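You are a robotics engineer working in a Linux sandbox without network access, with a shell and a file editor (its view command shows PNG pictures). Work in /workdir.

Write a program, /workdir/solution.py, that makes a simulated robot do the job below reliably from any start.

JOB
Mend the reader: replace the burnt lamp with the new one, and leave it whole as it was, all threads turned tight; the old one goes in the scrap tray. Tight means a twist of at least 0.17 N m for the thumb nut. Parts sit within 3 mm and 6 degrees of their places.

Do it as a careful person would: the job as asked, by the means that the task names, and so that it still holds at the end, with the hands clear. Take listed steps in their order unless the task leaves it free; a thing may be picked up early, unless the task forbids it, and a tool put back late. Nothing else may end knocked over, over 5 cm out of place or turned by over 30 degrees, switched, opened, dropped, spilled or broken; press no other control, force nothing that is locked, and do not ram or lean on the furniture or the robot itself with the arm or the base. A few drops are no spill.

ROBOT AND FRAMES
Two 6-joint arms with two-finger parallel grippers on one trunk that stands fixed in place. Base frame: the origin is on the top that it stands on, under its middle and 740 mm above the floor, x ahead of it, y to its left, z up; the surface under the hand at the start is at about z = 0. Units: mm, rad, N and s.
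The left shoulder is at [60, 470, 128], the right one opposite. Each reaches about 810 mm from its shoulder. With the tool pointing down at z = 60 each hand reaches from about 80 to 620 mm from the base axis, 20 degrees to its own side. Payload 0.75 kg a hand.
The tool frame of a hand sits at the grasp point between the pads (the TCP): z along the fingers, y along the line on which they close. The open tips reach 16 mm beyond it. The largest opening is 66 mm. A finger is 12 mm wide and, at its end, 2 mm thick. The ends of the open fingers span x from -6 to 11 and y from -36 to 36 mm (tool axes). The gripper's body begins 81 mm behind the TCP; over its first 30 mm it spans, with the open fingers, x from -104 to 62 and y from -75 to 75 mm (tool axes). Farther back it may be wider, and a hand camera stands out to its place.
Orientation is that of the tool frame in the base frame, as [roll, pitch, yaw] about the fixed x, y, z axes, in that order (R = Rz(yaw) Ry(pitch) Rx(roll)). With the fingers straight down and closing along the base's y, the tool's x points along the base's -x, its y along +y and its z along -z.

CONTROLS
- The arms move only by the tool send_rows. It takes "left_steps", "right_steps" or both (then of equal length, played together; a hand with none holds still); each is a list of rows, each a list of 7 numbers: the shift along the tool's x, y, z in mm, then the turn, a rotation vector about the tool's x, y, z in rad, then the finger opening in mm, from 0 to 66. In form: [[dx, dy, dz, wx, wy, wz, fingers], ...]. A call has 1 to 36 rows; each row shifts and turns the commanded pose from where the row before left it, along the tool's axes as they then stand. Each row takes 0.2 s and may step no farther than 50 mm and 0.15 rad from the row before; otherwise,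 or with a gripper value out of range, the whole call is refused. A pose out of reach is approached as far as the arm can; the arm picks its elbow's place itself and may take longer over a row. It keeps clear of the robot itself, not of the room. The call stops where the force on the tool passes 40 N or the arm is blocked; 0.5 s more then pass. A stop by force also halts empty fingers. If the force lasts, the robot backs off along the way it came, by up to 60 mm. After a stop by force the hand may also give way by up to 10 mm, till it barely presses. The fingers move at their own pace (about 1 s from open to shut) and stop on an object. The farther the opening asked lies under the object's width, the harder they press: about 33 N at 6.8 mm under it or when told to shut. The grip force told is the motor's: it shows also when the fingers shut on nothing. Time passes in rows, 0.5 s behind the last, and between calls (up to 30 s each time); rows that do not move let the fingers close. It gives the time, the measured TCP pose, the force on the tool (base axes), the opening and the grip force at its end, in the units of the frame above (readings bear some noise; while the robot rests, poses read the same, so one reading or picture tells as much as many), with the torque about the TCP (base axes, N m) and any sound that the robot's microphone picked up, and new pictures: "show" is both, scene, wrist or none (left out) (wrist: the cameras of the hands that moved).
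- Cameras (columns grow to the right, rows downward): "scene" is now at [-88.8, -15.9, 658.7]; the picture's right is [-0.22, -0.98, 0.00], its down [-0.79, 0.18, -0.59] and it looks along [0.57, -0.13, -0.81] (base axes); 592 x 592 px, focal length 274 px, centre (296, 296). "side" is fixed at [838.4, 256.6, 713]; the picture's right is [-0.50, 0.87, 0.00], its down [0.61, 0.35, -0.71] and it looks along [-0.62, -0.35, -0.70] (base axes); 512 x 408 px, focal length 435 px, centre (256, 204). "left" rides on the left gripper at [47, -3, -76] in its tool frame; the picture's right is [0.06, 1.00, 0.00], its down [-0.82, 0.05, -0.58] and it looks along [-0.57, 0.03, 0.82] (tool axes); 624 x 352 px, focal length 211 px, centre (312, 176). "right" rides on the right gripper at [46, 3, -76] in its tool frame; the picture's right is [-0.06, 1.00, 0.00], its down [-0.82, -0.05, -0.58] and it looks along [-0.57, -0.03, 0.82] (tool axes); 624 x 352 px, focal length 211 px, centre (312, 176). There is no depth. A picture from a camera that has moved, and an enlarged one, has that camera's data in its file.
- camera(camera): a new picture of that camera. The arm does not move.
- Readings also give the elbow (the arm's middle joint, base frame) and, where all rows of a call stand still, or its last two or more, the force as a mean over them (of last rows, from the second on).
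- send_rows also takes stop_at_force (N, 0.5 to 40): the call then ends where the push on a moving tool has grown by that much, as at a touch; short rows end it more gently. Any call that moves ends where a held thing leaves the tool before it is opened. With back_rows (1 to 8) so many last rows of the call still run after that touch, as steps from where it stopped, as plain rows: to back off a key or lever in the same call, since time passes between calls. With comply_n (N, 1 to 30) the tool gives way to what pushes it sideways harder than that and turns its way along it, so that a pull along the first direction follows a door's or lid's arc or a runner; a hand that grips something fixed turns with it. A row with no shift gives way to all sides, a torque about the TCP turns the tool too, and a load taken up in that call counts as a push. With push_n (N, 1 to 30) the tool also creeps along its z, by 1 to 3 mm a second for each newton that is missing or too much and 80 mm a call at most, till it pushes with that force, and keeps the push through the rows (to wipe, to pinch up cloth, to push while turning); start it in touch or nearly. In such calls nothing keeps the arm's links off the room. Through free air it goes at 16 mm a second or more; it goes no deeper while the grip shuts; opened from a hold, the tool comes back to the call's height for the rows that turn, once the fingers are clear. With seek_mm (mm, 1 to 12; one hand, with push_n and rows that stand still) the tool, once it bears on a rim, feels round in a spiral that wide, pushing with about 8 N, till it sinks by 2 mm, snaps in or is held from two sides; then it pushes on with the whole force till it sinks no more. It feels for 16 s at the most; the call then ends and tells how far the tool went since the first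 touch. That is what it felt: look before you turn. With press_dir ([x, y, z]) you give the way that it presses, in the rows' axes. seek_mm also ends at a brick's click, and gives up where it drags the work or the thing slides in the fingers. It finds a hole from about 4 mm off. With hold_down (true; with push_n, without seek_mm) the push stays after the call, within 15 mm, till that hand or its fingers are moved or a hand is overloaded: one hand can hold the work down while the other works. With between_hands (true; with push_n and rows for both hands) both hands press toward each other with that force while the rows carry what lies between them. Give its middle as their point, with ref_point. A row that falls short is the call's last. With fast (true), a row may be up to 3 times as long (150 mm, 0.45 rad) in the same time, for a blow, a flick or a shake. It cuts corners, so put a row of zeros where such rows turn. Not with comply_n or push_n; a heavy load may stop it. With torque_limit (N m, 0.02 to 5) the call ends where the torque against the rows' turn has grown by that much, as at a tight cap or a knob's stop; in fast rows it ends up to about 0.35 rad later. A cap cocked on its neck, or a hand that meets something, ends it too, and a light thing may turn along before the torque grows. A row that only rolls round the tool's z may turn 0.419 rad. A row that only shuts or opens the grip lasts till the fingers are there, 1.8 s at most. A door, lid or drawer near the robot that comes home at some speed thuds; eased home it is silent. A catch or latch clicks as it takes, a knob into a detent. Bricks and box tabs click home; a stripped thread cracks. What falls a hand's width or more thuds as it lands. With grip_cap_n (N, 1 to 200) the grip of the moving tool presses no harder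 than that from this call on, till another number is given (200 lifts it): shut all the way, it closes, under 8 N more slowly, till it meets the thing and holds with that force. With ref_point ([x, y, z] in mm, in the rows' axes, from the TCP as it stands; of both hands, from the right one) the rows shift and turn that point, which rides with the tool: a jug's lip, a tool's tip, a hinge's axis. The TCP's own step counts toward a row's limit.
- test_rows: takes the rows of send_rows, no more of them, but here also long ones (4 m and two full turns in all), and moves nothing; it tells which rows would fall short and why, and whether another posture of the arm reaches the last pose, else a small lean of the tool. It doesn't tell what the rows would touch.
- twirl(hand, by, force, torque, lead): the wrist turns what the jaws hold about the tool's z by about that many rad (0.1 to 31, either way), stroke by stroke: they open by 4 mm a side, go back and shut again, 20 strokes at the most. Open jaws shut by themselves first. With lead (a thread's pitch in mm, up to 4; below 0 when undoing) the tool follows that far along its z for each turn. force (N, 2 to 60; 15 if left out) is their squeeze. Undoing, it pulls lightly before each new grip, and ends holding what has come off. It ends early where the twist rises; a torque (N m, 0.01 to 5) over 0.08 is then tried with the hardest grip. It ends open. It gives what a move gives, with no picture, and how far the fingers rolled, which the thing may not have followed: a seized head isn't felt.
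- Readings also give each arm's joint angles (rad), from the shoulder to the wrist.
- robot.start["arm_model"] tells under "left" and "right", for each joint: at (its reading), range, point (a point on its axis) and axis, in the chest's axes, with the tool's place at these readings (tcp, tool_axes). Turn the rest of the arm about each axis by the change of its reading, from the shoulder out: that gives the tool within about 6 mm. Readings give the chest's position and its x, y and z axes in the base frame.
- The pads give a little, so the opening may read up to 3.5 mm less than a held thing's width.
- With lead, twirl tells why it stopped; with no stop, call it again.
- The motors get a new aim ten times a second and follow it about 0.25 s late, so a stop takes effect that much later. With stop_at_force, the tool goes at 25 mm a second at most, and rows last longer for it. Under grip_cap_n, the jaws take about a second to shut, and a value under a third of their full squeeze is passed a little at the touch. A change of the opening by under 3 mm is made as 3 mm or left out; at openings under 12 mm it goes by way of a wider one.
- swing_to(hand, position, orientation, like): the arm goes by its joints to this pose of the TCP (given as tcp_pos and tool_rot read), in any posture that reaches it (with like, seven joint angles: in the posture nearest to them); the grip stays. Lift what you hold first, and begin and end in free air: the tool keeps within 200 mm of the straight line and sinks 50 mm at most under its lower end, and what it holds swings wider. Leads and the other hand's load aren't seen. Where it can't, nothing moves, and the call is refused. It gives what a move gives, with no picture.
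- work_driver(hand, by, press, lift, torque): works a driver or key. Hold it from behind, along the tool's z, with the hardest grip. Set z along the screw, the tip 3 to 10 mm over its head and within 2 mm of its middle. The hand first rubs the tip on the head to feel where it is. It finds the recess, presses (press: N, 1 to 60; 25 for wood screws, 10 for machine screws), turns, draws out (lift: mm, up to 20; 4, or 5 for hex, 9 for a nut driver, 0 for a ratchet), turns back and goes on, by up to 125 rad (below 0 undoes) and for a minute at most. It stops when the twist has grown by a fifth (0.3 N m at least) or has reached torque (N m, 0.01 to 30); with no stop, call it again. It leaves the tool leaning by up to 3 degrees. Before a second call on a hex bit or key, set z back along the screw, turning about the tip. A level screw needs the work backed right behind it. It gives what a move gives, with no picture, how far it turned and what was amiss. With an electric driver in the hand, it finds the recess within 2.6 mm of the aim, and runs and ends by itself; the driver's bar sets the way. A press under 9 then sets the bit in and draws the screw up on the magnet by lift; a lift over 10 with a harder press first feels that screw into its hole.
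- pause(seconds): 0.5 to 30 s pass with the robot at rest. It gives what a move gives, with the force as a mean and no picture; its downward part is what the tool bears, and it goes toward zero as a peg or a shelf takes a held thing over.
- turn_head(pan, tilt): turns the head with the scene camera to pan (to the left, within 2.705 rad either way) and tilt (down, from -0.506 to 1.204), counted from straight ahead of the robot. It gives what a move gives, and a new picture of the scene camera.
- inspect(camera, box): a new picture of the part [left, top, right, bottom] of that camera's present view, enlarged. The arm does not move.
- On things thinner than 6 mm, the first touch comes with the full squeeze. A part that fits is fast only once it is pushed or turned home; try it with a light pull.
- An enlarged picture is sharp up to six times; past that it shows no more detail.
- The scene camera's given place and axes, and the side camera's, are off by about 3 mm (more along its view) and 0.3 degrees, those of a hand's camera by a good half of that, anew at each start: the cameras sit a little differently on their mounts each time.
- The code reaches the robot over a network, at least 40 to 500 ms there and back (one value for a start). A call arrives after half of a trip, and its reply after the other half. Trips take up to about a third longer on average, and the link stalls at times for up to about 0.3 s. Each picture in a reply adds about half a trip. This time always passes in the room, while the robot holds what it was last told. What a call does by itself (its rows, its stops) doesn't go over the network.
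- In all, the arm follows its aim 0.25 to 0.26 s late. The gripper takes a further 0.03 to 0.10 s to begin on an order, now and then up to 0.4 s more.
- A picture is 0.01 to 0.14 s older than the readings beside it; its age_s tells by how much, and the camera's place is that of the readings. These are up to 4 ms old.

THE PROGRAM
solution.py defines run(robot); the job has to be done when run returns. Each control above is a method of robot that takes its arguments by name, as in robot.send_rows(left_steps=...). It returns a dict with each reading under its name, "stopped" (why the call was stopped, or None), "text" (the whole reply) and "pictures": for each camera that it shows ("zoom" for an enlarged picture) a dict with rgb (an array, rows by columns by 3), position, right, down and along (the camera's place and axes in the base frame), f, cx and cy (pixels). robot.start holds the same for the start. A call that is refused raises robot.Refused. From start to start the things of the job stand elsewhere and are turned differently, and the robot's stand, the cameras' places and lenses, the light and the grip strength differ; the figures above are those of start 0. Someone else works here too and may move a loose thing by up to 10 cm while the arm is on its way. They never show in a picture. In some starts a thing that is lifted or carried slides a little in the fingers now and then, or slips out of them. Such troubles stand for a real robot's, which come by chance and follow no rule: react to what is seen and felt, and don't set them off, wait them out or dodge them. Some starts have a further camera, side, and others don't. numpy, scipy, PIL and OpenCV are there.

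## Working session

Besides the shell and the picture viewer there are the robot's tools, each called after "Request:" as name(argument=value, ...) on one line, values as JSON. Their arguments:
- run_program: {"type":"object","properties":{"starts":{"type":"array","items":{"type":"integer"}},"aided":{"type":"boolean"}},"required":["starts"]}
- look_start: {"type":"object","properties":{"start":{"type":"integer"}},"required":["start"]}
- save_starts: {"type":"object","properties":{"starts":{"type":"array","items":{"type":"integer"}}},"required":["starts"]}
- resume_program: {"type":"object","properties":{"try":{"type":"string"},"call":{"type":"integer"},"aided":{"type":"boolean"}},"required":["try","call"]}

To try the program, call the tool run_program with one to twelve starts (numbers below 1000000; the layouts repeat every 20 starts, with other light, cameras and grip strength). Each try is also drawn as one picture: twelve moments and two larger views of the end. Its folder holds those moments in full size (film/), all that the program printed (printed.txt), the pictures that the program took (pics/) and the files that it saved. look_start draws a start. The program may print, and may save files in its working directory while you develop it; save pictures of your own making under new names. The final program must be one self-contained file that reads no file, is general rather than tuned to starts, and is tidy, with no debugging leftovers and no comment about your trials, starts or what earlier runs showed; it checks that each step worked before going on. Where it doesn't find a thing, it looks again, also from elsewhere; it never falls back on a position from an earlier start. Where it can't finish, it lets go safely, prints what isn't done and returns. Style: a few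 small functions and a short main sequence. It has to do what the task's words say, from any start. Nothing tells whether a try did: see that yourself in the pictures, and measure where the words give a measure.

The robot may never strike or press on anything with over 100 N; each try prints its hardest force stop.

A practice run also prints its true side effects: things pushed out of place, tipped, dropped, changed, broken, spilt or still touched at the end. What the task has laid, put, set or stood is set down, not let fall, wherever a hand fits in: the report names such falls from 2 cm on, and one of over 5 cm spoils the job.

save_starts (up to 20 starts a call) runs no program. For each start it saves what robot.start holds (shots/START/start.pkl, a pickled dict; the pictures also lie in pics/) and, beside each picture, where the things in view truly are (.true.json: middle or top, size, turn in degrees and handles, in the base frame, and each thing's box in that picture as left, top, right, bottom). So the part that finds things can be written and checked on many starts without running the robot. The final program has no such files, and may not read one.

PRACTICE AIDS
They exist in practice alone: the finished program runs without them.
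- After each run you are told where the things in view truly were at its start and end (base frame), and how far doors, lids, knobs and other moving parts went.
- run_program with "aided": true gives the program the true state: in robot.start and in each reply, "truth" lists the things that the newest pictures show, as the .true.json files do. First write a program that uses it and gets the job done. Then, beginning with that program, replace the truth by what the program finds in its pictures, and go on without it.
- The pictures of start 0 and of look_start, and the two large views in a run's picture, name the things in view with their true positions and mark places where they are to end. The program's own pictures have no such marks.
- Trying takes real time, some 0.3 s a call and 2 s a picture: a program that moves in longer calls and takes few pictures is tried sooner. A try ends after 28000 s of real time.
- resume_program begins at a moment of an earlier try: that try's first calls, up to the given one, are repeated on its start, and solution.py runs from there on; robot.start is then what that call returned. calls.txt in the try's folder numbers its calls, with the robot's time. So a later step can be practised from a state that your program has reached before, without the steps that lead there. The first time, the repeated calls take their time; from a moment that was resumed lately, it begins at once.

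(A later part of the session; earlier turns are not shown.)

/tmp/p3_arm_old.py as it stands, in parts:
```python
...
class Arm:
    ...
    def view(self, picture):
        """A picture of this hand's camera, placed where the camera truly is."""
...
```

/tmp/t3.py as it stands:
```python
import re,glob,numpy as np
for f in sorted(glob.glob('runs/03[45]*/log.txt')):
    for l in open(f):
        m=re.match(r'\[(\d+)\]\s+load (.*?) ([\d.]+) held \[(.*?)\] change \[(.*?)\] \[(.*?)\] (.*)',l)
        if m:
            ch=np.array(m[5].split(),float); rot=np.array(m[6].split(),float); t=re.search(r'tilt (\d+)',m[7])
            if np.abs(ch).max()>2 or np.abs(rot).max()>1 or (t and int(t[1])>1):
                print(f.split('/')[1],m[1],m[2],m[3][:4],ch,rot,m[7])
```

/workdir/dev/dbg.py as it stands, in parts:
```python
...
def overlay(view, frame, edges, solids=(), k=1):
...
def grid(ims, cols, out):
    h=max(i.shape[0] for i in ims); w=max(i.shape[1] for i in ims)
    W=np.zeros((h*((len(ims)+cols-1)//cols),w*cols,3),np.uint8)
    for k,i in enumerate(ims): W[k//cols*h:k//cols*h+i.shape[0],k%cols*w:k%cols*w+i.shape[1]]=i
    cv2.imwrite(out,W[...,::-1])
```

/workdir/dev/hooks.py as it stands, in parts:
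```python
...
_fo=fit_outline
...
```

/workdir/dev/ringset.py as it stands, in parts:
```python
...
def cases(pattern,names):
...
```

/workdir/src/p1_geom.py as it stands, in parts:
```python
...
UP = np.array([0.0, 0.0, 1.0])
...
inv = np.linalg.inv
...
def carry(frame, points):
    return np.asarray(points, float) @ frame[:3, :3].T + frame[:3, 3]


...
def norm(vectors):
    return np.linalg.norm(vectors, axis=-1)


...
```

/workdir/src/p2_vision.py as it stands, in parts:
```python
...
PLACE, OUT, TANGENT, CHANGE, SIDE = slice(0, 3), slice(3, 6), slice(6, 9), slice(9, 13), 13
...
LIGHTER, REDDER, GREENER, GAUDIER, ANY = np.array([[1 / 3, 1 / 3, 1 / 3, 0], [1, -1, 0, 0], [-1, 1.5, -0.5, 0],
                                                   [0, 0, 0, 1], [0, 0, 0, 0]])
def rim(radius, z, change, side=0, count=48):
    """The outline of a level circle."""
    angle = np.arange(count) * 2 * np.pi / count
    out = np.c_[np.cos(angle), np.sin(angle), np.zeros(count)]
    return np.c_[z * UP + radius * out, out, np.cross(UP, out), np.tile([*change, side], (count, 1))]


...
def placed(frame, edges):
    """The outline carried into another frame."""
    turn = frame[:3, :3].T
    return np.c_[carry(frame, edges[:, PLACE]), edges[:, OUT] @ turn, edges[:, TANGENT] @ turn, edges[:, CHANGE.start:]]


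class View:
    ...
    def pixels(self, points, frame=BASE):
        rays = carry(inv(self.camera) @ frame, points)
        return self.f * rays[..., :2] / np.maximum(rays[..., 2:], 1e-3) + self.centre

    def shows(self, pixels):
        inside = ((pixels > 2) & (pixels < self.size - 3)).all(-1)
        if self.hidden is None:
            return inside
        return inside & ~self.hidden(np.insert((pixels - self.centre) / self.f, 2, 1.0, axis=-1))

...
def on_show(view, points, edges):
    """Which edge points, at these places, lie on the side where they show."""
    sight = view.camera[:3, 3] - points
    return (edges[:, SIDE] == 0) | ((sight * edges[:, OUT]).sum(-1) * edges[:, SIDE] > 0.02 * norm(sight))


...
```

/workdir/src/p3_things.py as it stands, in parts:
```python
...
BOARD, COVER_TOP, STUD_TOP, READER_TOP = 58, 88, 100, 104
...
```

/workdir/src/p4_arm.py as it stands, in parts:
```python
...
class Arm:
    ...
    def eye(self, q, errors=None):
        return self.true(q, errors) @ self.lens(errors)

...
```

```bash
cd /workdir && for f in dev/dbg.py dev/hooks.py dev/r.py dev/r7.py dev/ringset.py dev/off.py dev/ed.py mont.py; do echo "## $f"; cat $f; done; ls runs | tail -40
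```

```text
## dev/dbg.py
np.set_printoptions(precision=2, suppress=True, linewidth=200)
def overlay(view, frame, edges, solids=(), k=1):
    im = cv2.resize(view.image[...,:3].copy(), None, fx=k, fy=k, interpolation=cv2.INTER_CUBIC).clip(0,255).astype(np.uint8)
    seen = visible(view, frame, edges, solids)
    if len(seen):
        at, normal, found = find_edges(view, frame, seen, 2)
        uv = view.pixels(seen[:, :3], frame)
        good = found & (abs(((uv-at)*normal).sum(1)) < 1)
        for p, g in zip(uv, good):
            cv2.circle(im, tuple(int(v) for v in np.round(((p+.5)*k-.5)*16)), 14, (0,255,0) if g else (255,0,255), -1, cv2.LINE_AA, 4)
    return im
def grid(ims, cols, out):
    h=max(i.shape[0] for i in ims); w=max(i.shape[1] for i in ims)
    W=np.zeros((h*((len(ims)+cols-1)//cols),w*cols,3),np.uint8)
    for k,i in enumerate(ims): W[k//cols*h:k//cols*h+i.shape[0],k%cols*w:k%cols*w+i.shape[1]]=i
    cv2.imwrite(out,W[...,::-1])
## dev/hooks.py
import pickle, time, os, traceback, functools
_LOG=open('log.txt','w'); _TR=open('trace.txt','w')
ROBOT=None; DEPTH=[0]; IMS=[]
def log(*a):
    print(f'[{ROBOT._n-1+BASE_N}]'+' '*DEPTH[0],*a,file=_LOG); _LOG.flush()
def fr(T):
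    if T is None: return 'None'
    z=T[:3,2]*np.sign(T[2,2])
    return f'{T[:3,3].round(1)} yaw {np.degrees(yaw_of(T)):.1f} tilt {np.degrees(z[:2]).round(1)}'
def st(arm,tag=''):
    r=arm.reply; h=arm.side
    log(f"t={r['t']}",tag,h,fr(arm.tool),'F',r[h+'_force'],'T',r[h+'_ft_torque'],'w',r[h+'_grip_width'],r[h+'_gripper_force'],r['stopped'] or '')
def extra(r):
    keys=('t:','left_','right_','chest','head','left joints','right joints')
    return ' | '.join(l for l in r['text'].split('\n') if not l.startswith(keys))
def truth(r,name): return [(t['centre'],t['yaw'],t['tilt']) for t in r.get('truth',[]) if t['name']==name]
def brief(a):
    if isinstance(a,Arm): return a.side
    if isinstance(a,Thing): return a.name
    if isinstance(a,np.ndarray) and a.shape==(4,4): return fr(a)
    if isinstance(a,np.ndarray) and a.size<7: return str(a)
    if isinstance(a,(float,np.floating)): return f'{a:.2f}'
    if isinstance(a,(int,str,bool,np.bool_)) or a is None: return str(a)
    return '_'
def traced(owner,name,after=None,before=True):
    f=owner[name] if isinstance(owner,dict) else getattr(owner,name)
    @functools.wraps(f)
    def g(*a,**k):
        if before: log('>',name,*[brief(x) for x in a],k or '')
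        DEPTH[0]+=1; n=ROBOT._n
        try: r=f(*a,**k)
        except Failed as e: log('!!',name,repr(e)); raise
        finally: DEPTH[0]-=1
        if after: after(r,ROBOT._n-n,*a,**k)
        return r
    if isinstance(owner,dict): owner[name]=g
    else: setattr(owner,name,g)
def _go(r,n,arm,goal,within=None,pace=0):
    m=gap(goal,arm.tool); log('go',arm.side,fr(goal),within,'calls',n,'miss',m[:3].round(1),np.degrees(m[3:]).round(1),f"t={arm.reply['t']}")
traced(Arm,'go',_go,False)
traced(Arm,'lower',lambda r,n,arm,*a,**k:st(arm,f'lowered {r:.1f} calls {n}'),False)
traced(Arm,'grip',lambda r,n,arm,*a,**k:st(arm,'grip'),False)
traced(Arm,'measure_fingers',lambda r,n,arm:log('fingers',r,arm.lens_z-arm.mount[2,3]),False)
traced(Arm,'calibrate',lambda r,n,arm,*a:log('calibrate',r),False)
for _n in ('pick','put_down','park','seek','seek_by_hand','seek_from_above','install','fetch','recover','empty_hands'):
    if hasattr(Bench,_n): traced(Bench,_n)
traced(Bench,'look',lambda r,n,b,arm,thing,*a,**k:log('look',thing.name,fr(thing.pose),near_truth(thing.position+thing.height/2*UP,thing.name)),False)
traced(Arm,'roll',lambda r,n,arm,a,*b,**k:(a<0 and arm.width<30) and log(f'roll {a:.2f} q6 {arm.q[5]:.3f} twist {arm.twist} z {arm.tool[2,3]:.1f} w {arm.width}',r or ''),False)
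traced(globals(),'wrench',lambda r,n,arm,nut:log('wrench',r,'calls',n),False)
_co=comes_off
def comes_off(arm):
    z=arm.tool[2,3]; d=arm.drive; Z=[]
    def dd(*a,**k): d(*a,**k); Z.append((round(arm.tool[2,3]-z,1),arm.reply[arm.side+'_force'][2]))
    arm.drive=dd
    try: r=_co(arm)
    finally: del arm.drive
    log('comes_off',r,'z %.1f'%z,Z); return r
_pic=Arm.picture
class Spy:
    def __init__(s,r): s.r=r
    def __getattr__(s,n):
        f=getattr(s.r,n)
        if n not in('inspect','camera','turn_head'): return f
        def g(**k):
            global TRUTH
            r=f(**k); TRUTH=r.get('truth',[]); return r
        return g
TRUTH=[]
def near_truth(p,name):
    key={'thumb':'thumb nut','cover':'reader cover','diffuser':'diffuser ring'}.get(name.split()[0],name)
    c=[t for t in TRUTH if t['name']==key]
    if not c: return 'no truth'
    t=min(c,key=lambda t:norm(np.array(t['centre'])-p)); return f"TRUE {t['centre']} yaw {t['yaw']} tilt {t.get('tilt')} est-true {(p-t['centre']).round(1)}"
_ml=Arm.measure_load
def _ml2(arm):
    h=arm.held; _ml(arm); r=float(arm.held is not h); d=gap(arm.held,h); log('load',arm.load.name,r,'held',arm.held[:3,3],'change',d[:3],np.degrees(d[3:]),near_truth(carry(arm.tool@h,arm.load.height/2*UP),arm.load.name)); return r
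Arm.measure_load=_ml2
_fo=fit_outline
def fit_outline(view,guess,edges,solids,spread,*a):
    r=_fo(view,guess,edges,solids,spread,*a)
    if len(edges)<300:
        sc=find(view,edges,r[0][None,:3,3],[pose(turn=r[0][:3,:3])],1.5)[1]
        log('fit share %.2f score %.2f'%(r[2],sc),fr(r[0]),'pic',ROBOT._n-1)
        im=overlay(view,r[0],edges,solids,k=624/view.size[0]); pickle.dump(({k:v for k,v in view.__dict__.items() if k not in ('hidden','image')},view.image.astype(np.float16),guess,r[0]),open(f'fit_{ROBOT._n-1+BASE_N:04d}.pkl','wb')); cv2.imwrite(f'fit_{ROBOT._n-1+BASE_N:04d}.jpg',im[...,::-1])
    return r
_send=Arm.send
def _send2(arm,steps,**k):
    try: return _send(arm,steps,**k)
    finally:
        e=extra(arm.reply); r=arm.reply; h=arm.side
        print(f"[{ROBOT._n-1+BASE_N}] t={r['t']} {h} rows {len(steps)} tool {fr(arm.tool)} q {np.array2string(arm.q,precision=3)} aim-q {((arm.aim-arm.q-arm.sag(arm.q))*1000).round(1)} F {r[h+'_force']} tw {arm.twist} w {arm.width} {r[h+'_gripper_force']} stic {(arm.stiction*1000).round(1)}",file=_TR); _TR.flush()
        if e.strip(' |'): log('   note:',e[:300])
Arm.send=_send2
CLASSES={c.__name__:c for c in (Arm,Thing,View,Bench)}
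class P(pickle.Pickler):
    def persistent_id(self,o):
        if o is ROBOT: return 'robot'
        if isinstance(o,type) and o in CLASSES.values(): return o.__name__
class U(pickle.Unpickler):
    def persistent_load(self,i): return ROBOT if i=='robot' else CLASSES[i]
def save_state(bench,k):
    P(open(f'state_{k}.pkl','wb')).dump((bench,ROBOT._n-1+BASE_N)); log('STATE',k,'t',max(a.reply['t'] for a in bench.arms))
def load_state(path):
    global BASE_N
    bench,BASE_N=U(open(path,'rb')).load()
    for arm in bench.arms:
        arm.note(ROBOT.start)
        if not hasattr(arm,'stiction'): arm.stiction=STICTION
        if hasattr(arm,'bias'): arm.aim=arm.aim-arm.bias; del arm.bias
    g=globals(); A=g['Arm']; g['Arm']=lambda robot,side:[a for a in bench.arms if a.side==side][0]
    fresh=Bench(ROBOT); g['Arm']=A
    for t in bench.things:
        for f in fresh.things:
            if f.name==t.name: t.__dict__.update({k:v for k,v in f.__dict__.items() if k not in('pose','lost_at')}); t.__dict__.setdefault('lost_at',None)
    for t in bench.things+bench.posts: t.__dict__.setdefault('lost_at',None)
    if not hasattr(bench,'posts'): bench.posts=reader_posts(bench.reader.pose); bench.things=[t for t in bench.things if t.name not in ('lens','stud')]
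    for k,v in fresh.__dict__.items():
        if k not in bench.__dict__: bench.__dict__[k]=v
    return bench
BASE_N=0
def play(robot,resume=None,first=0,last=None,tweak=None):
    global ROBOT
    ROBOT=robot=Spy(robot)
    bench=load_state(resume) if resume else Bench(robot)
    if tweak: tweak(bench)
    try:
        for k,(text,action,*args) in list(enumerate(plan(bench)))[first:last]:
            log('=====',k,text); ok=attempt(bench,action,*args)
            if not ok: give_up(bench); raise Failed('gave up: '+text)
            save_state(bench,k+1)
    except Exception as e:
        log(traceback.format_exc()); print('FAILED',repr(e)[:200]); return None
    return bench
## dev/r.py
def run(robot):
    play(robot)
## dev/r7.py
def run(robot): play(robot,None,0,7)
## dev/ringset.py
from off import *
import re,glob,types
def cases(pattern,names):
    for f in sorted(glob.glob(pattern+'/log.txt')):
        run=os.path.dirname(f); b=state(run,1); L=open(f).read().split('\n')
        TR={int(m[1]):(m[2],float(m[3])) for m in (re.match(r'\[(\d+)\] t=\S+ (\w+) .* w (\S+) ',l) for l in open(run+'/trace.txt'))}
        for a,c in zip(L,L[1:]):
            m=re.match(r'\[(\d+)\]\s+fit share (\S+)',a); n=re.search(r'(look|load) ([a-z ]+?) ?\d? [\[\d]',c)
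            if not(m and n and n[2] in names): continue
            k=int(m[1]); side,w=TR[max(j for j in TR if j<k)]
            d,img,guess,res=pickle.load(open(f'{run}/fit_{k:04d}.pkl','rb'))
            v=View.__new__(View); v.__dict__.update(d); v.image=img.astype(np.float32)
            arm=b.arms[side=='right']; lens=arm.lens()
            fake=types.SimpleNamespace(lens=lambda lens=lens:lens,width=w)
            v.hidden=types.MethodType(Arm.behind_fingers,fake)
            t=re.search(r'TRUE \[(.*?)\] yaw (\S+)',c)
            yield types.SimpleNamespace(run=run[5:],k=k,kind=n[1],name=n[2],view=v,guess=guess,res=res,share=float(m[2]),b=b,arm=arm,true=np.array(t[1].split(','),float) if t else None)
## dev/off.py
# offline harness: from off import *; b = state('runs/033_start22', 7)
import pickle, os, sys
_cwd=os.getcwd(); os.chdir('/tmp')
exec(open('/workdir/solution.py').read())
os.chdir(_cwd)
class Fake:
    _n=1
    def __init__(s,start): s.start=pickle.load(open(f'/workdir/shots/{start%20}/start.pkl','rb'))
    class Refused(Exception): pass
def state(run,k):
    global ROBOT
    ROBOT=Fake(int(run.split('start')[1]))
    qs=None
    b,_=U(open(f'/workdir/{run}/state_{k}.pkl','rb')).load()
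    g=globals(); A=g['Arm']; g['Arm']=lambda robot,side:[a for a in b.arms if a.side==side][0]
    fresh=Bench(ROBOT); g['Arm']=A
    for t in b.things:
        for f in fresh.things:
            if f.name==t.name: t.__dict__.update({k:v for k,v in f.__dict__.items() if k not in('pose','lost_at')})
    return b
## dev/ed.py
def sub(path, a, b, n=1):
    path='/workdir/'+path
    s=open(path).read()
    assert s.count(a)>=1, (path,a)
    s=s.replace(a,b) if n==0 else s.replace(a,b,n)
    open(path,'w').write(s)
def between(path, a, b, new):
    path='/workdir/'+path
    s=open(path).read()
    i=s.index(a); j=s.index(b,i) if b else len(s)
    open(path,'w').write(s[:i]+new+s[j:])
## mont.py
import sys
from PIL import Image, ImageDraw
def mont(files,out,cols=3,scale=1.0):
    ims=[Image.open(f).convert('RGB') for f in files]
    ims=[i.resize((int(i.width*scale),int(i.height*scale)),Image.LANCZOS) for i in ims]
    w=max(i.width for i in ims);h=max(i.height for i in ims)
    rows=(len(ims)+cols-1)//cols
    W=Image.new('RGB',(cols*w,rows*h))
    for k,i in enumerate(ims):
        ImageDraw.Draw(i).text((2,2),'/'.join(files[k].split('/')[-3:]).replace('pics/',''),fill=(255,255,0))
        W.paste(i,((k%cols)*w,(k//cols)*h))
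    W.save(out)
if __name__=='__main__':
    mont(sys.argv[4:],sys.argv[1],int(sys.argv[2]),float(sys.argv[3]))
033_start38
033_start39
034_start22
034_start27
034_start32
034_start33
034_start34
034_start40
034_start41
034_start43
034_start44
034_start46
034_start48
034_start51
035_start42
035_start43
035_start45
035_start46
035_start47
035_start49
035_start50
035_start52
035_start53
035_start54
035_start55
035_start56
036_start57
036_start58
036_start59
036_start60
036_start61
036_start62
036_start63
036_start64
036_start65
036_start66
036_start67
036_start68
037_start58
037_start62
```

```bash
cd /workdir && cat dev/t3.py; ls runs/037_start62 | head -50; grep -n "diffuser" runs/037_start62/log.txt | head -20; cat runs/036_start62/printed.txt; ls runs/036_start62/pics | tail -40
```

```text
import pickle,glob,time,re
src=''.join(open(f).read() for f in sorted(glob.glob('src/p[1-4]*.py')))
exec(src); exec(open('dev/dbg.py').read())
def load(f):
    d,rgb,guess,seen=pickle.load(open(f,'rb')); v=View.__new__(View); v.__dict__.update(d); v.rgb=rgb.astype(np.float32); v.hidden=None; return v,guess,seen
def fingers(v,w):
    def hid(rays):
        lens,half=v.camera,w/2; rays=rays@lens[:3,:3].T
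        to_tips = (TIPS - lens[2, 3]) / np.maximum(rays[..., 2], 1e-3)
        x = lens[0, 3] + rays[..., 0] * to_tips
        y = lens[1, 3] + rays[..., 1] * np.minimum(to_tips, (lens[0, 3] + 14) / np.maximum(-rays[..., 0], 1e-3))
        return (abs(y) > half - 2) & (x < 9 - 0.12 * (abs(y) - half))
    v.hidden=hid
if __name__=='__main__':
  H=[];T=[]
  for s in (0,2,4):
    for l in open(f'runs/019_start{s}/log.txt'):
        m=re.match(r'\[(\d+)\] +load thumb.*held \[(.*?)\] change \[(.*?)\]',l)
        if m:
            v,g,seen=load(f'runs/019_start{s}/fit_{int(m[1]):04d}.pkl'); fingers(v,23.9)
            H.append((v,seen,np.array(m[2].split(),float)-np.array(m[3].split(),float)))
        m=re.match(r'\[(\d+)\] +look thumb',l)
        if m: T.append(load(f'runs/019_start{s}/fit_{int(m[1]):04d}.pkl'))
  ch=LIGHTER+GREENER
  for r,zt,zb in ((12.23,14.7,4.3),(12.1,14.7,4.3),(12.0,14.7,4.3),(12.1,15,4),(12.0,15,4),(11.9,15,4),(12.1,14.3,4.7),(12.23,14.3,4.7)):
    E=np.vstack([rim(r,zt,ch,-1,64),rim(r,zb,ch,1,64),rim(3.27,15,LIGHTER,-1,16)])
    a=[];b=[]
    for v,seen,prior in H:
        p,_,sh=fit_outline(v,seen,E,(),np.diag([3,3,3,.002,.002,1e-4])**2,(4,3,2,2)); a.append(np.r_[p[:3,3]-prior,sh])
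    for v,g,seen in T:
        p,_,sh=fit_outline(v,seen,E,(),np.diag([5,5,4,.002,.002,1e-4])**2,(4,3,2,2)); b.append([p[2,3],sh])
    print(r,zt,zb,np.mean(a,0),np.std(a,0),np.mean(b,0),np.std(b,0))
calls.txt
film
film.png
fit_0005.jpg
fit_0005.pkl
fit_0009.jpg
fit_0009.pkl
fit_0032.jpg
fit_0032.pkl
fit_0063.jpg
fit_0063.pkl
fit_0066.jpg
fit_0066.pkl
fit_0070.jpg
fit_0070.pkl
fit_0076.jpg
fit_0076.pkl
fit_0083.jpg
fit_0083.pkl
fit_0089.jpg
fit_0089.pkl
fit_0170.jpg
fit_0170.pkl
fit_0256.jpg
fit_0256.pkl
fit_0342.jpg
fit_0342.pkl
fit_0427.jpg
fit_0427.pkl
fit_0431.jpg
fit_0431.pkl
fit_0436.jpg
fit_0436.pkl
fit_0457.jpg
fit_0457.pkl
fit_0461.jpg
fit_0461.pkl
fit_0463.jpg
fit_0463.pkl
fit_0484.jpg
fit_0484.pkl
log.txt
pics
printed.txt
solution.py
state_1.pkl
state_2.pkl
state_3.pkl
state_4.pkl
state_5.pkl
284:[457] ===== 6 take off the diffuser
285:[457] > fetch _ diffuser [284.9  -3.   70. ] yaw 0.3 tilt [0. 0.] 
286:[457]  > pick _ right diffuser _ 
290:[461]   look diffuser [285.   -3.1  70.2] yaw 0.3 tilt [0. 0.] TRUE [280.0, 0.0, 76.0] yaw -90.0 tilt 0 est-true [ 5.  -3.1  0.2]
293:[463]   look diffuser [285.1  -3.1  70.4] yaw 0.3 tilt [0. 0.] TRUE [280.0, 0.0, 76.0] yaw -90.0 tilt 0 est-true [ 5.1 -3.1  0.4]
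306:[484]  look diffuser [ 250.1 -248.6   -0.3] yaw -44.8 tilt [0. 0.] TRUE [244.0, -245.0, 6.0] yaw -135.0 tilt 0 est-true [ 6.1 -3.6 -0.3]
Trouble: the diffuser is not where it was.
Trouble: the diffuser is not where it was.
Trouble: the diffuser is not where it was.
Trouble: the diffuser is not where it was.
Trouble: the diffuser is not where it was.
Not done: take off the diffuser, scrap the burnt lamp, put in the new lamp, put on the diffuser, put on the cover, screw on the thumb nut 1, screw on the thumb nut 2, screw on the thumb nut 3, screw on the thumb nut 4, tighten the thumb nut 1, tighten the thumb nut 2, tighten the thumb nut 3, tighten the thumb nut 4, clear the hands and look the reader over.
508_zoom.json
508_zoom.png
509_zoom.json
509_zoom.png
513_zoom.json
513_zoom.png
517_zoom.json
517_zoom.png
524_scene.json
524_scene.png
525_zoom.json
525_zoom.png
526_zoom.json
526_zoom.png
530_zoom.json
530_zoom.png
533_zoom.json
533_zoom.png
540_scene.json
540_scene.png
541_zoom.json
541_zoom.png
542_zoom.json
542_zoom.png
546_zoom.json
546_zoom.png
551_zoom.json
551_zoom.png
558_scene.json
558_scene.png
559_zoom.json
559_zoom.png
560_zoom.json
560_zoom.png
564_zoom.json
564_zoom.png
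571_zoom.json
571_zoom.png
578_scene.json
578_scene.png
```

```bash
cd /workdir && python3 mont.py /tmp/m.png 2 0.8 runs/036_start62/pics/530_zoom.png runs/036_start62/pics/533_zoom.png runs/037_start62/fit_0461.jpg runs/037_start62/fit_0463.jpg && grep -n "fit share" runs/037_start62/log.txt | tail -6
```

```text
265:[431]    fit share 0.93 score 0.89 [285.   -3.1  58. ] yaw 0.3 tilt [-0.1 -0. ] pic 431
268:[436]    fit share 0.93 score 0.83 [285.1  -3.   58.1] yaw 0.3 tilt [-0.1  0. ] pic 436
281:[457]   fit share 0.91 score 0.87 [ 100.  -238.7   -0.3] yaw 14.9 tilt [-0.1  0. ] pic 457
289:[461]    fit share 0.75 score 0.83 [285.   -3.1  70.2] yaw 0.3 tilt [ 0.2 -0.2] pic 461
292:[463]    fit share 0.77 score 0.74 [285.1  -3.1  70.4] yaw 0.3 tilt [-0.1  0.2] pic 463
305:[484]   fit share 1.00 score 0.99 [ 250.1 -248.6   -0.3] yaw -44.8 tilt [-0.  0.] pic 484
```

View /tmp/m.png

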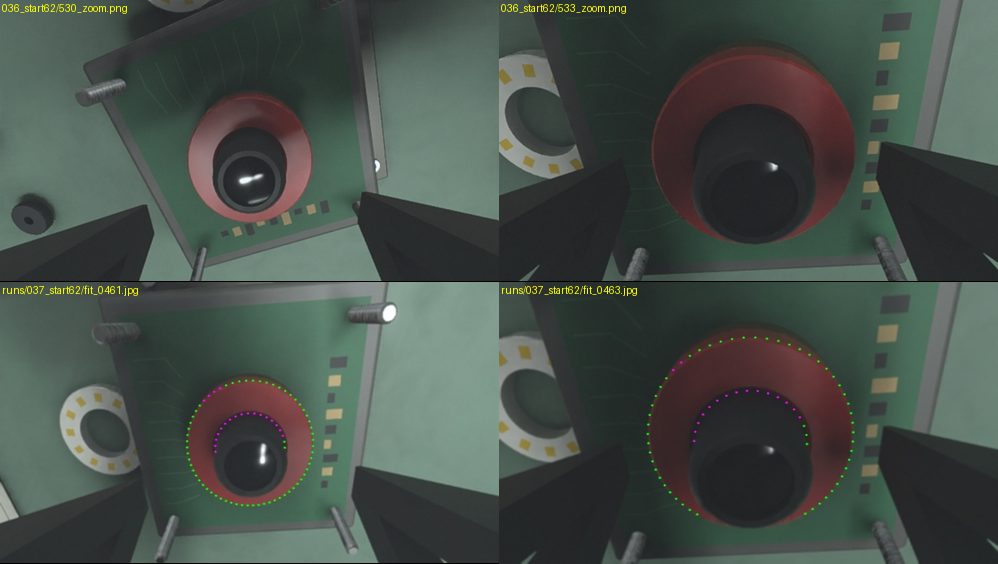

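```bash
cd /workdir && cat > dev/t4.py <<'EOF'
from ringset import *
import collections, pickle
C=[c for pat in ('runs/033*','runs/034*','runs/035*','runs/037*') for c in cases(pat,('diffuser','new lamp','burnt lamp'))]
print(len(C), collections.Counter((c.name,c.kind,bool(c.res[2,3]>40)) for c in C))
def visible2(view, frame, edges, solids):
    there = placed(frame, edges)
    keep = on_show(view, there[:, PLACE], there) & view.shows(view.pixels(there[:, PLACE]))
    points = edges[:, PLACE]
    sight = carry(inv(frame), view.camera[:3, 3]) - points
    for x, y, radius, top in solids:
        reach = (top - points[:, 2]) / sight[:, 2]
        nearest = (([x, y] - points[:, :2]) * sight[:, :2]).sum(1) / norm(sight[:, :2]) ** 2
        passes = points[:, :2] + np.clip(nearest, 0, reach)[:, None] * sight[:, :2]
        keep &= (top - points[:,2] < 1) | (norm(passes - [x, y]) > radius + 0.7)
    return edges[keep]
import off
def evalu(name,edges,lens_r=14,vis=visible2,tag=''):
    off.visible=vis
    G=collections.defaultdict(list)
    for c in C:
        if c.name!=name: continue
        if c.kind=='look':
            spread=np.diag([5,5,4,.02,.02,1e-4])**2
            top=carry(inv(c.guess),c.b.reader.position+READER_TOP*UP); sol=[(top[0],top[1],lens_r,top[2])]
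        else:
            turn=np.kron(np.eye(2),c.guess[:3,:3]); spread=turn.T@np.diag([3,1,2,.002,.002,1e-4])**2@turn; sol=()
        p,_,sh=off._fo(c.view,c.guess,edges,sol,spread)
        key=(c.kind,'reader' if c.kind=='look' and c.res[2,3]>40 else '')
        err=p[:3,3]-c.res[:3,3]
        if key[1]: err=p[:3,3]-c.b.reader.position-UP*(70 if name=='diffuser' else 58)
        G[key].append((sh,*err,c.run,c.k))
    for k,v in sorted(G.items()):
        a=np.array([x[:4] for x in v]); o=np.argsort(a[:,0])
        print(f'{tag:28s}',name,k,len(a),'share min',a[o[:4],0].round(2),'med %.2f'%np.median(a[:,0]),'err mean',a[:,1:].mean(0).round(2),'sd',a[:,1:].std(0).round(2),'max',abs(a[:,1:]).max(0).round(1),v[o[0]][4:])
if __name__=='__main__':
  V0=off.visible
  for name,ch in (('diffuser',-REDDER),('new lamp',-LIGHTER),('burnt lamp',ANY)):
    E0=np.vstack([rim(27.95,12,ch,count=64),rim(15.5,12,-ch,count=36)])
    evalu(name,E0,14,V0,'old')
    evalu(name,E0,14,tag='vis2 14')
    evalu(name,E0,15.5,tag='vis2 15.5')
    E1=np.vstack([rim(27.95,12,ch,-1,64),rim(27.95,0,ch,1,64),rim(15.5,12,-ch,1,36)])
    evalu(name,E1,15.5,tag='silhouette')
    E2=np.vstack([rim(27.95,12,ch,0,64),rim(27.95,0,ch,1,64),rim(15.5,12,-ch,0,36)])
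    evalu(name,E2,15.5,tag='both')
EOF
PYTHONPATH=dev:$PYTHONPATH python3 dev/t4.py
```

```text
Traceback (most recent call last):
  File "/workdir/dev/t4.py", line 3, in <module>
    C=[c for pat in ('runs/033*','runs/034*','runs/035*','runs/037*') for c in cases(pat,('diffuser','new lamp','burnt lamp'))]
                                                                               ~~~~~^^^^^^^^^^^^^^^^^^^^^^^^^^^^^^^^^^^^^^^^^^
  File "/workdir/dev/ringset.py", line 5, in cases
    run=os.path.dirname(f); b=state(run,1); L=open(f).read().split('\n')
                              ~~~~~^^^^^^^
  File "/workdir/dev/off.py", line 14, in state
    b,_=U(open(f'/workdir/{run}/state_{k}.pkl','rb')).load()
          ~~~~^^^^^^^^^^^^^^^^^^^^^^^^^^^^^^^^^^^^^^
FileNotFoundError: [Errno 2] No such file or directory: '/workdir/runs/033_start34/state_1.pkl'
```

```bash
cd /workdir && sed -i "s|        run=os.path.dirname(f); b=state(run,1)|        if not os.path.exists(os.path.dirname(f)+'/state_1.pkl'): continue\n        run=os.path.dirname(f); b=state(run,1)|" dev/ringset.py && PYTHONPATH=dev:$PYTHONPATH python3 dev/t4.py
```

```text
579 Counter({('burnt lamp', 'look', False): 127, ('diffuser', 'look', True): 102, ('diffuser', 'look', False): 99, ('new lamp', 'look', False): 85, ('burnt lamp', 'look', True): 66, ('new lamp', 'look', True): 35, ('new lamp', 'load', False): 33, ('diffuser', 'load', False): 32})Traceback (most recent call last):
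  File "/workdir/dev/t4.py", line 39, in <module>
    evalu(name,E0,14,V0,'old')
    ~~~~~^^^^^^^^^^^^^^^^^^^^^
  File "/workdir/dev/t4.py", line 27, in evalu
    p,_,sh=off._fo(c.view,c.guess,edges,sol,spread)
           ~~~~~~~^^^^^^^^^^^^^^^^^^^^^^^^^^^^^^^^^
  File "<string>", line 234, in fit_outline
  File "<string>", line 219, in find_edges
  File "<string>", line 170, in strength
ValueError: matmul: Input operand 1 has a mismatch in its core dimension 0, with gufunc signature (n?,k),(k,m?)->(n?,m?) (size 4 is different from 3)
```

```bash
cd /workdir && sed -i "s|('runs/033\*','runs/034\*'|('runs/034*'|" dev/t4.py && PYTHONPATH=dev:$PYTHONPATH python3 dev/t4.py
```

```text
417 Counter({('burnt lamp', 'look', False): 93, ('diffuser', 'look', True): 73, ('diffuser', 'look', False): 71, ('new lamp', 'look', False): 61, ('burnt lamp', 'look', True): 46, ('new lamp', 'look', True): 26, ('new lamp', 'load', False): 24, ('diffuser', 'load', False): 23})
old                          diffuser ('load', '') 23 share min [0.71 0.8  0.84 0.86] med 0.91 err mean [0. 0. 0.] sd [0.01 0.01 0.01] max [0. 0. 0.] ('035_start46', 586)
old                          diffuser ('look', '') 71 share min [0.88 0.89 0.89 0.9 ] med 0.98 err mean [-0.    0.    0.01] sd [0.01 0.01 0.03] max [0.  0.1 0.1] ('034_start33', 574)
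old                          diffuser ('look', 'reader') 73 share min [0.68 0.69 0.69 0.7 ] med 0.79 err mean [0.01 0.11 0.26] sd [0.32 0.37 0.24] max [0.8 0.7 0.8] ('035_start45', 424)
vis2 14                      diffuser ('load', '') 23 share min [0.71 0.8  0.84 0.86] med 0.91 err mean [0. 0. 0.] sd [0.01 0.01 0.01] max [0. 0. 0.] ('035_start46', 586)
vis2 14                      diffuser ('look', '') 71 share min [0.88 0.89 0.89 0.9 ] med 0.98 err mean [-0.    0.    0.01] sd [0.01 0.01 0.03] max [0.  0.1 0.1] ('034_start33', 574)
vis2 14                      diffuser ('look', 'reader') 73 share min [0.75 0.76 0.76 0.76] med 0.80 err mean [0.01 0.11 0.26] sd [0.32 0.37 0.24] max [0.8 0.7 0.8] ('037_start62', 461)
vis2 15.5                    diffuser ('load', '') 23 share min [0.71 0.8  0.84 0.86] med 0.91 err mean [0. 0. 0.] sd [0.01 0.01 0.01] max [0. 0. 0.] ('035_start46', 586)
vis2 15.5                    diffuser ('look', '') 71 share min [0.88 0.89 0.89 0.9 ] med 0.98 err mean [-0.    0.    0.01] sd [0.01 0.01 0.03] max [0.  0.1 0.1] ('034_start33', 574)
vis2 15.5                    diffuser ('look', 'reader') 73 share min [0.78 0.78 0.78 0.8 ] med 0.88 err mean [0.01 0.1  0.25] sd [0.32 0.36 0.23] max [0.8 0.7 0.8] ('034_start44', 440)
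silhouette                   diffuser ('load', '') 23 share min [0.65 0.69 0.72 0.73] med 0.77 err mean [-0.15  0.02  0.11] sd [0.21 0.05 0.21] max [0.6 0.1 0.6] ('034_start22', 577)
silhouette                   diffuser ('look', '') 71 share min [0.74 0.77 0.77 0.77] med 0.88 err mean [ 0.04 -0.02 -0.07] sd [0.06 0.08 0.15] max [0.2 0.2 0.3] ('034_start33', 456)
silhouette                   diffuser ('look', 'reader') 73 share min [0.57 0.59 0.6  0.6 ] med 0.77 err mean [0.03 0.04 0.16] sd [0.33 0.36 0.23] max [0.8 0.7 0.7] ('034_start51', 435)
both                         diffuser ('load', '') 23 share min [0.68 0.75 0.77 0.78] med 0.82 err mean [-0.07  0.01  0.06] sd [0.14 0.02 0.17] max [0.5 0.  0.7] ('035_start46', 586)
both                         diffuser ('look', '') 71 share min [0.75 0.78 0.78 0.78] med 0.89 err mean [ 0.05 -0.04 -0.13] sd [0.05 0.07 0.07] max [0.2 0.2 0.3] ('035_start55', 598)
both                         diffuser ('look', 'reader') 73 share min [0.67 0.68 0.69 0.69] med 0.79 err mean [0.02 0.06 0.19] sd [0.33 0.35 0.23] max [0.8 0.7 0.8] ('034_start51', 435)
old                          new lamp ('load', '') 24 share min [0.4  0.4  0.56 0.57] med 0.65 err mean [ 0.   -0.01 -0.01] sd [0.02 0.02 0.04] max [0.1 0.1 0.2] ('035_start46', 541)
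old                          new lamp ('look', '') 61 share min [0.71 0.73 0.77 0.77] med 0.90 err mean [ 0. -0.  0.] sd [0.01 0.01 0.01] max [0.  0.  0.1] ('035_start55', 557)
old                          new lamp ('look', 'reader') 26 share min [0.83 0.84 0.84 0.85] med 0.97 err mean [ 0.13 -0.05  0.35] sd [0.4  0.4  0.22] max [1.  0.7 0.9] ('034_start46', 624)
vis2 14                      new lamp ('load', '') 24 share min [0.4  0.4  0.56 0.57] med 0.65 err mean [ 0.   -0.01 -0.01] sd [0.02 0.02 0.04] max [0.1 0.1 0.2] ('035_start46', 541)
vis2 14                      new lamp ('look', '') 61 share min [0.71 0.73 0.77 0.77] med 0.90 err mean [ 0. -0.  0.] sd [0.01 0.01 0.01] max [0.  0.  0.1] ('035_start55', 557)
vis2 14                      new lamp ('look', 'reader') 26 share min [0.95 0.95 0.95 0.96] med 0.97 err mean [ 0.13 -0.05  0.34] sd [0.4  0.41 0.21] max [1.  0.7 0.9] ('035_start49', 567)
vis2 15.5                    new lamp ('load', '') 24 share min [0.4  0.4  0.56 0.57] med 0.65 err mean [ 0.   -0.01 -0.01] sd [0.02 0.02 0.04] max [0.1 0.1 0.2] ('035_start46', 541)
vis2 15.5                    new lamp ('look', '') 61 share min [0.71 0.73 0.77 0.77] med 0.90 err mean [ 0. -0.  0.] sd [0.01 0.01 0.01] max [0.  0.  0.1] ('035_start55', 557)
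vis2 15.5                    new lamp ('look', 'reader') 26 share min [0.93 0.94 0.96 0.96] med 0.98 err mean [ 0.13 -0.06  0.32] sd [0.4  0.4  0.21] max [1.  0.7 0.9] ('034_start44', 596)
silhouette                   new lamp ('load', '') 24 share min [0.42 0.75 0.76 0.86] med 0.91 err mean [-0.01 -0.02  0.12] sd [0.61 0.09 0.62] max [2.2 0.2 2.3] ('035_start52', 539)
silhouette                   new lamp ('look', '') 61 share min [0.76 0.77 0.78 0.78] med 0.87 err mean [ 0.04 -0.02 -0.32] sd [0.12 0.17 0.21] max [0.3 0.3 0.7] ('035_start55', 557)
silhouette                   new lamp ('look', 'reader') 26 share min [0.45 0.47 0.48 0.49] med 0.59 err mean [ 0.2  -0.99 -0.59] sd [0.41 0.93 0.76] max [1.  2.2 1.7] ('035_start45', 562)
both                         new lamp ('load', '') 24 share min [0.34 0.35 0.55 0.57] med 0.68 err mean [ 0.11 -0.02 -0.1 ] sd [0.37 0.06 0.37] max [0.8 0.1 0.8] ('035_start46', 541)
both                         new lamp ('look', '') 61 share min [0.68 0.71 0.72 0.72] med 0.85 err mean [ 0.04 -0.01 -0.14] sd [0.08 0.11 0.14] max [0.4 0.2 0.7] ('035_start55', 557)
both                         new lamp ('look', 'reader') 26 share min [0.75 0.83 0.83 0.84] med 0.91 err mean [ 0.15 -0.23  0.22] sd [0.39 0.39 0.2 ] max [1.  0.9 0.7] ('035_start47', 573)
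old                          burnt lamp ('look', '') 93 share min [0.69 0.7  0.71 0.73] med 0.85 err mean [-0.  0.  0.] sd [0.01 0.02 0.04] max [0.1 0.1 0.2] ('035_start47', 494)
old                          burnt lamp ('look', 'reader') 46 share min [0.7  0.71 0.71 0.72] med 0.80 err mean [-0.06  0.07  0.16] sd [0.41 0.41 0.26] max [0.8 1.1 0.7] ('034_start27', 491)
vis2 14                      burnt lamp ('look', '') 93 share min [0.69 0.7  0.71 0.73] med 0.85 err mean [-0.  0.  0.] sd [0.01 0.02 0.04] max [0.1 0.1 0.2] ('035_start47', 494)
vis2 14                      burnt lamp ('look', 'reader') 46 share min [0.71 0.74 0.74 0.75] med 0.81 err mean [-0.06  0.07  0.16] sd [0.41 0.41 0.26] max [0.8 1.1 0.7] ('034_start48', 453)
vis2 15.5                    burnt lamp ('look', '') 93 share min [0.69 0.7  0.71 0.73] med 0.85 err mean [-0.  0.  0.] sd [0.01 0.02 0.04] max [0.1 0.1 0.2] ('035_start47', 494)
vis2 15.5                    burnt lamp ('look', 'reader') 46 share min [0.72 0.73 0.76 0.76] med 0.85 err mean [-0.06  0.06  0.13] sd [0.41 0.42 0.25] max [0.8 1.1 0.7] ('034_start46', 461)
silhouette                   burnt lamp ('look', '') 93 share min [0.71 0.74 0.77 0.78] med 0.95 err mean [ 0.08  0.08 -0.39] sd [0.09 0.18 0.16] max [0.3 0.4 0.9] ('034_start27', 520)
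silhouette                   burnt lamp ('look', 'reader') 46 share min [0.7  0.73 0.73 0.75] med 0.84 err mean [-0.05 -0.09  0.  ] sd [0.4  0.41 0.25] max [0.8 1.1 0.7] ('034_start32', 455)
both                         burnt lamp ('look', '') 93 share min [0.62 0.63 0.7  0.72] med 0.84 err mean [ 0.06  0.07 -0.23] sd [0.08 0.14 0.15] max [0.3 0.4 0.7] ('034_start27', 520)
both                         burnt lamp ('look', 'reader') 46 share min [0.72 0.72 0.72 0.73] med 0.81 err mean [-0.04 -0.08  0.03] sd [0.41 0.41 0.26] max [0.8 1.  0.7] ('034_start40', 473)
```

```bash
cd /workdir && cat > dev/t5.py <<'EOF'
from t4 import *
off.visible=visible2
L=sorted([c for c in C if c.name=='new lamp' and c.kind=='load'],key=lambda c:c.share)[:6]
ims=[]
for c in L:
    print(c.run,c.k,c.share,c.guess[:3,3],c.res[:3,3])
    ims.append(overlay(c.view,c.res,c.b.new_lamp.edges,(),k=624/c.view.size[0]))
grid(ims,2,'/tmp/m.png')
EOF
PYTHONPATH=dev:$PYTHONPATH python3 dev/t5.py
```

```text
417 Counter({('burnt lamp', 'look', False): 93, ('diffuser', 'look', True): 73, ('diffuser', 'look', False): 71, ('new lamp', 'look', False): 61, ('burnt lamp', 'look', True): 46, ('new lamp', 'look', True): 26, ('new lamp', 'load', False): 24, ('diffuser', 'load', False): 23})
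035_start46 541 0.4 [ 1.62 -0.18 18.13] [ 1.4   0.13 18.09]
035_start52 539 0.4 [ 2.76 -0.2  15.47] [ 2.23  0.12 16.82]
035_start47 582 0.54 [ 1.69 -0.63 18.2 ] [ 0.55 -0.17 19.85]
034_start46 598 0.56 [ 2.07 -1.45 19.4 ] [ 0.73  0.12 20.94]
035_start54 559 0.58 [ 0.24  0.8  18.14] [-1.13  0.15 19.63]
034_start22 531 0.59 [-1.86 -0.51 18.1 ] [-1.14  0.24 17.83]
```

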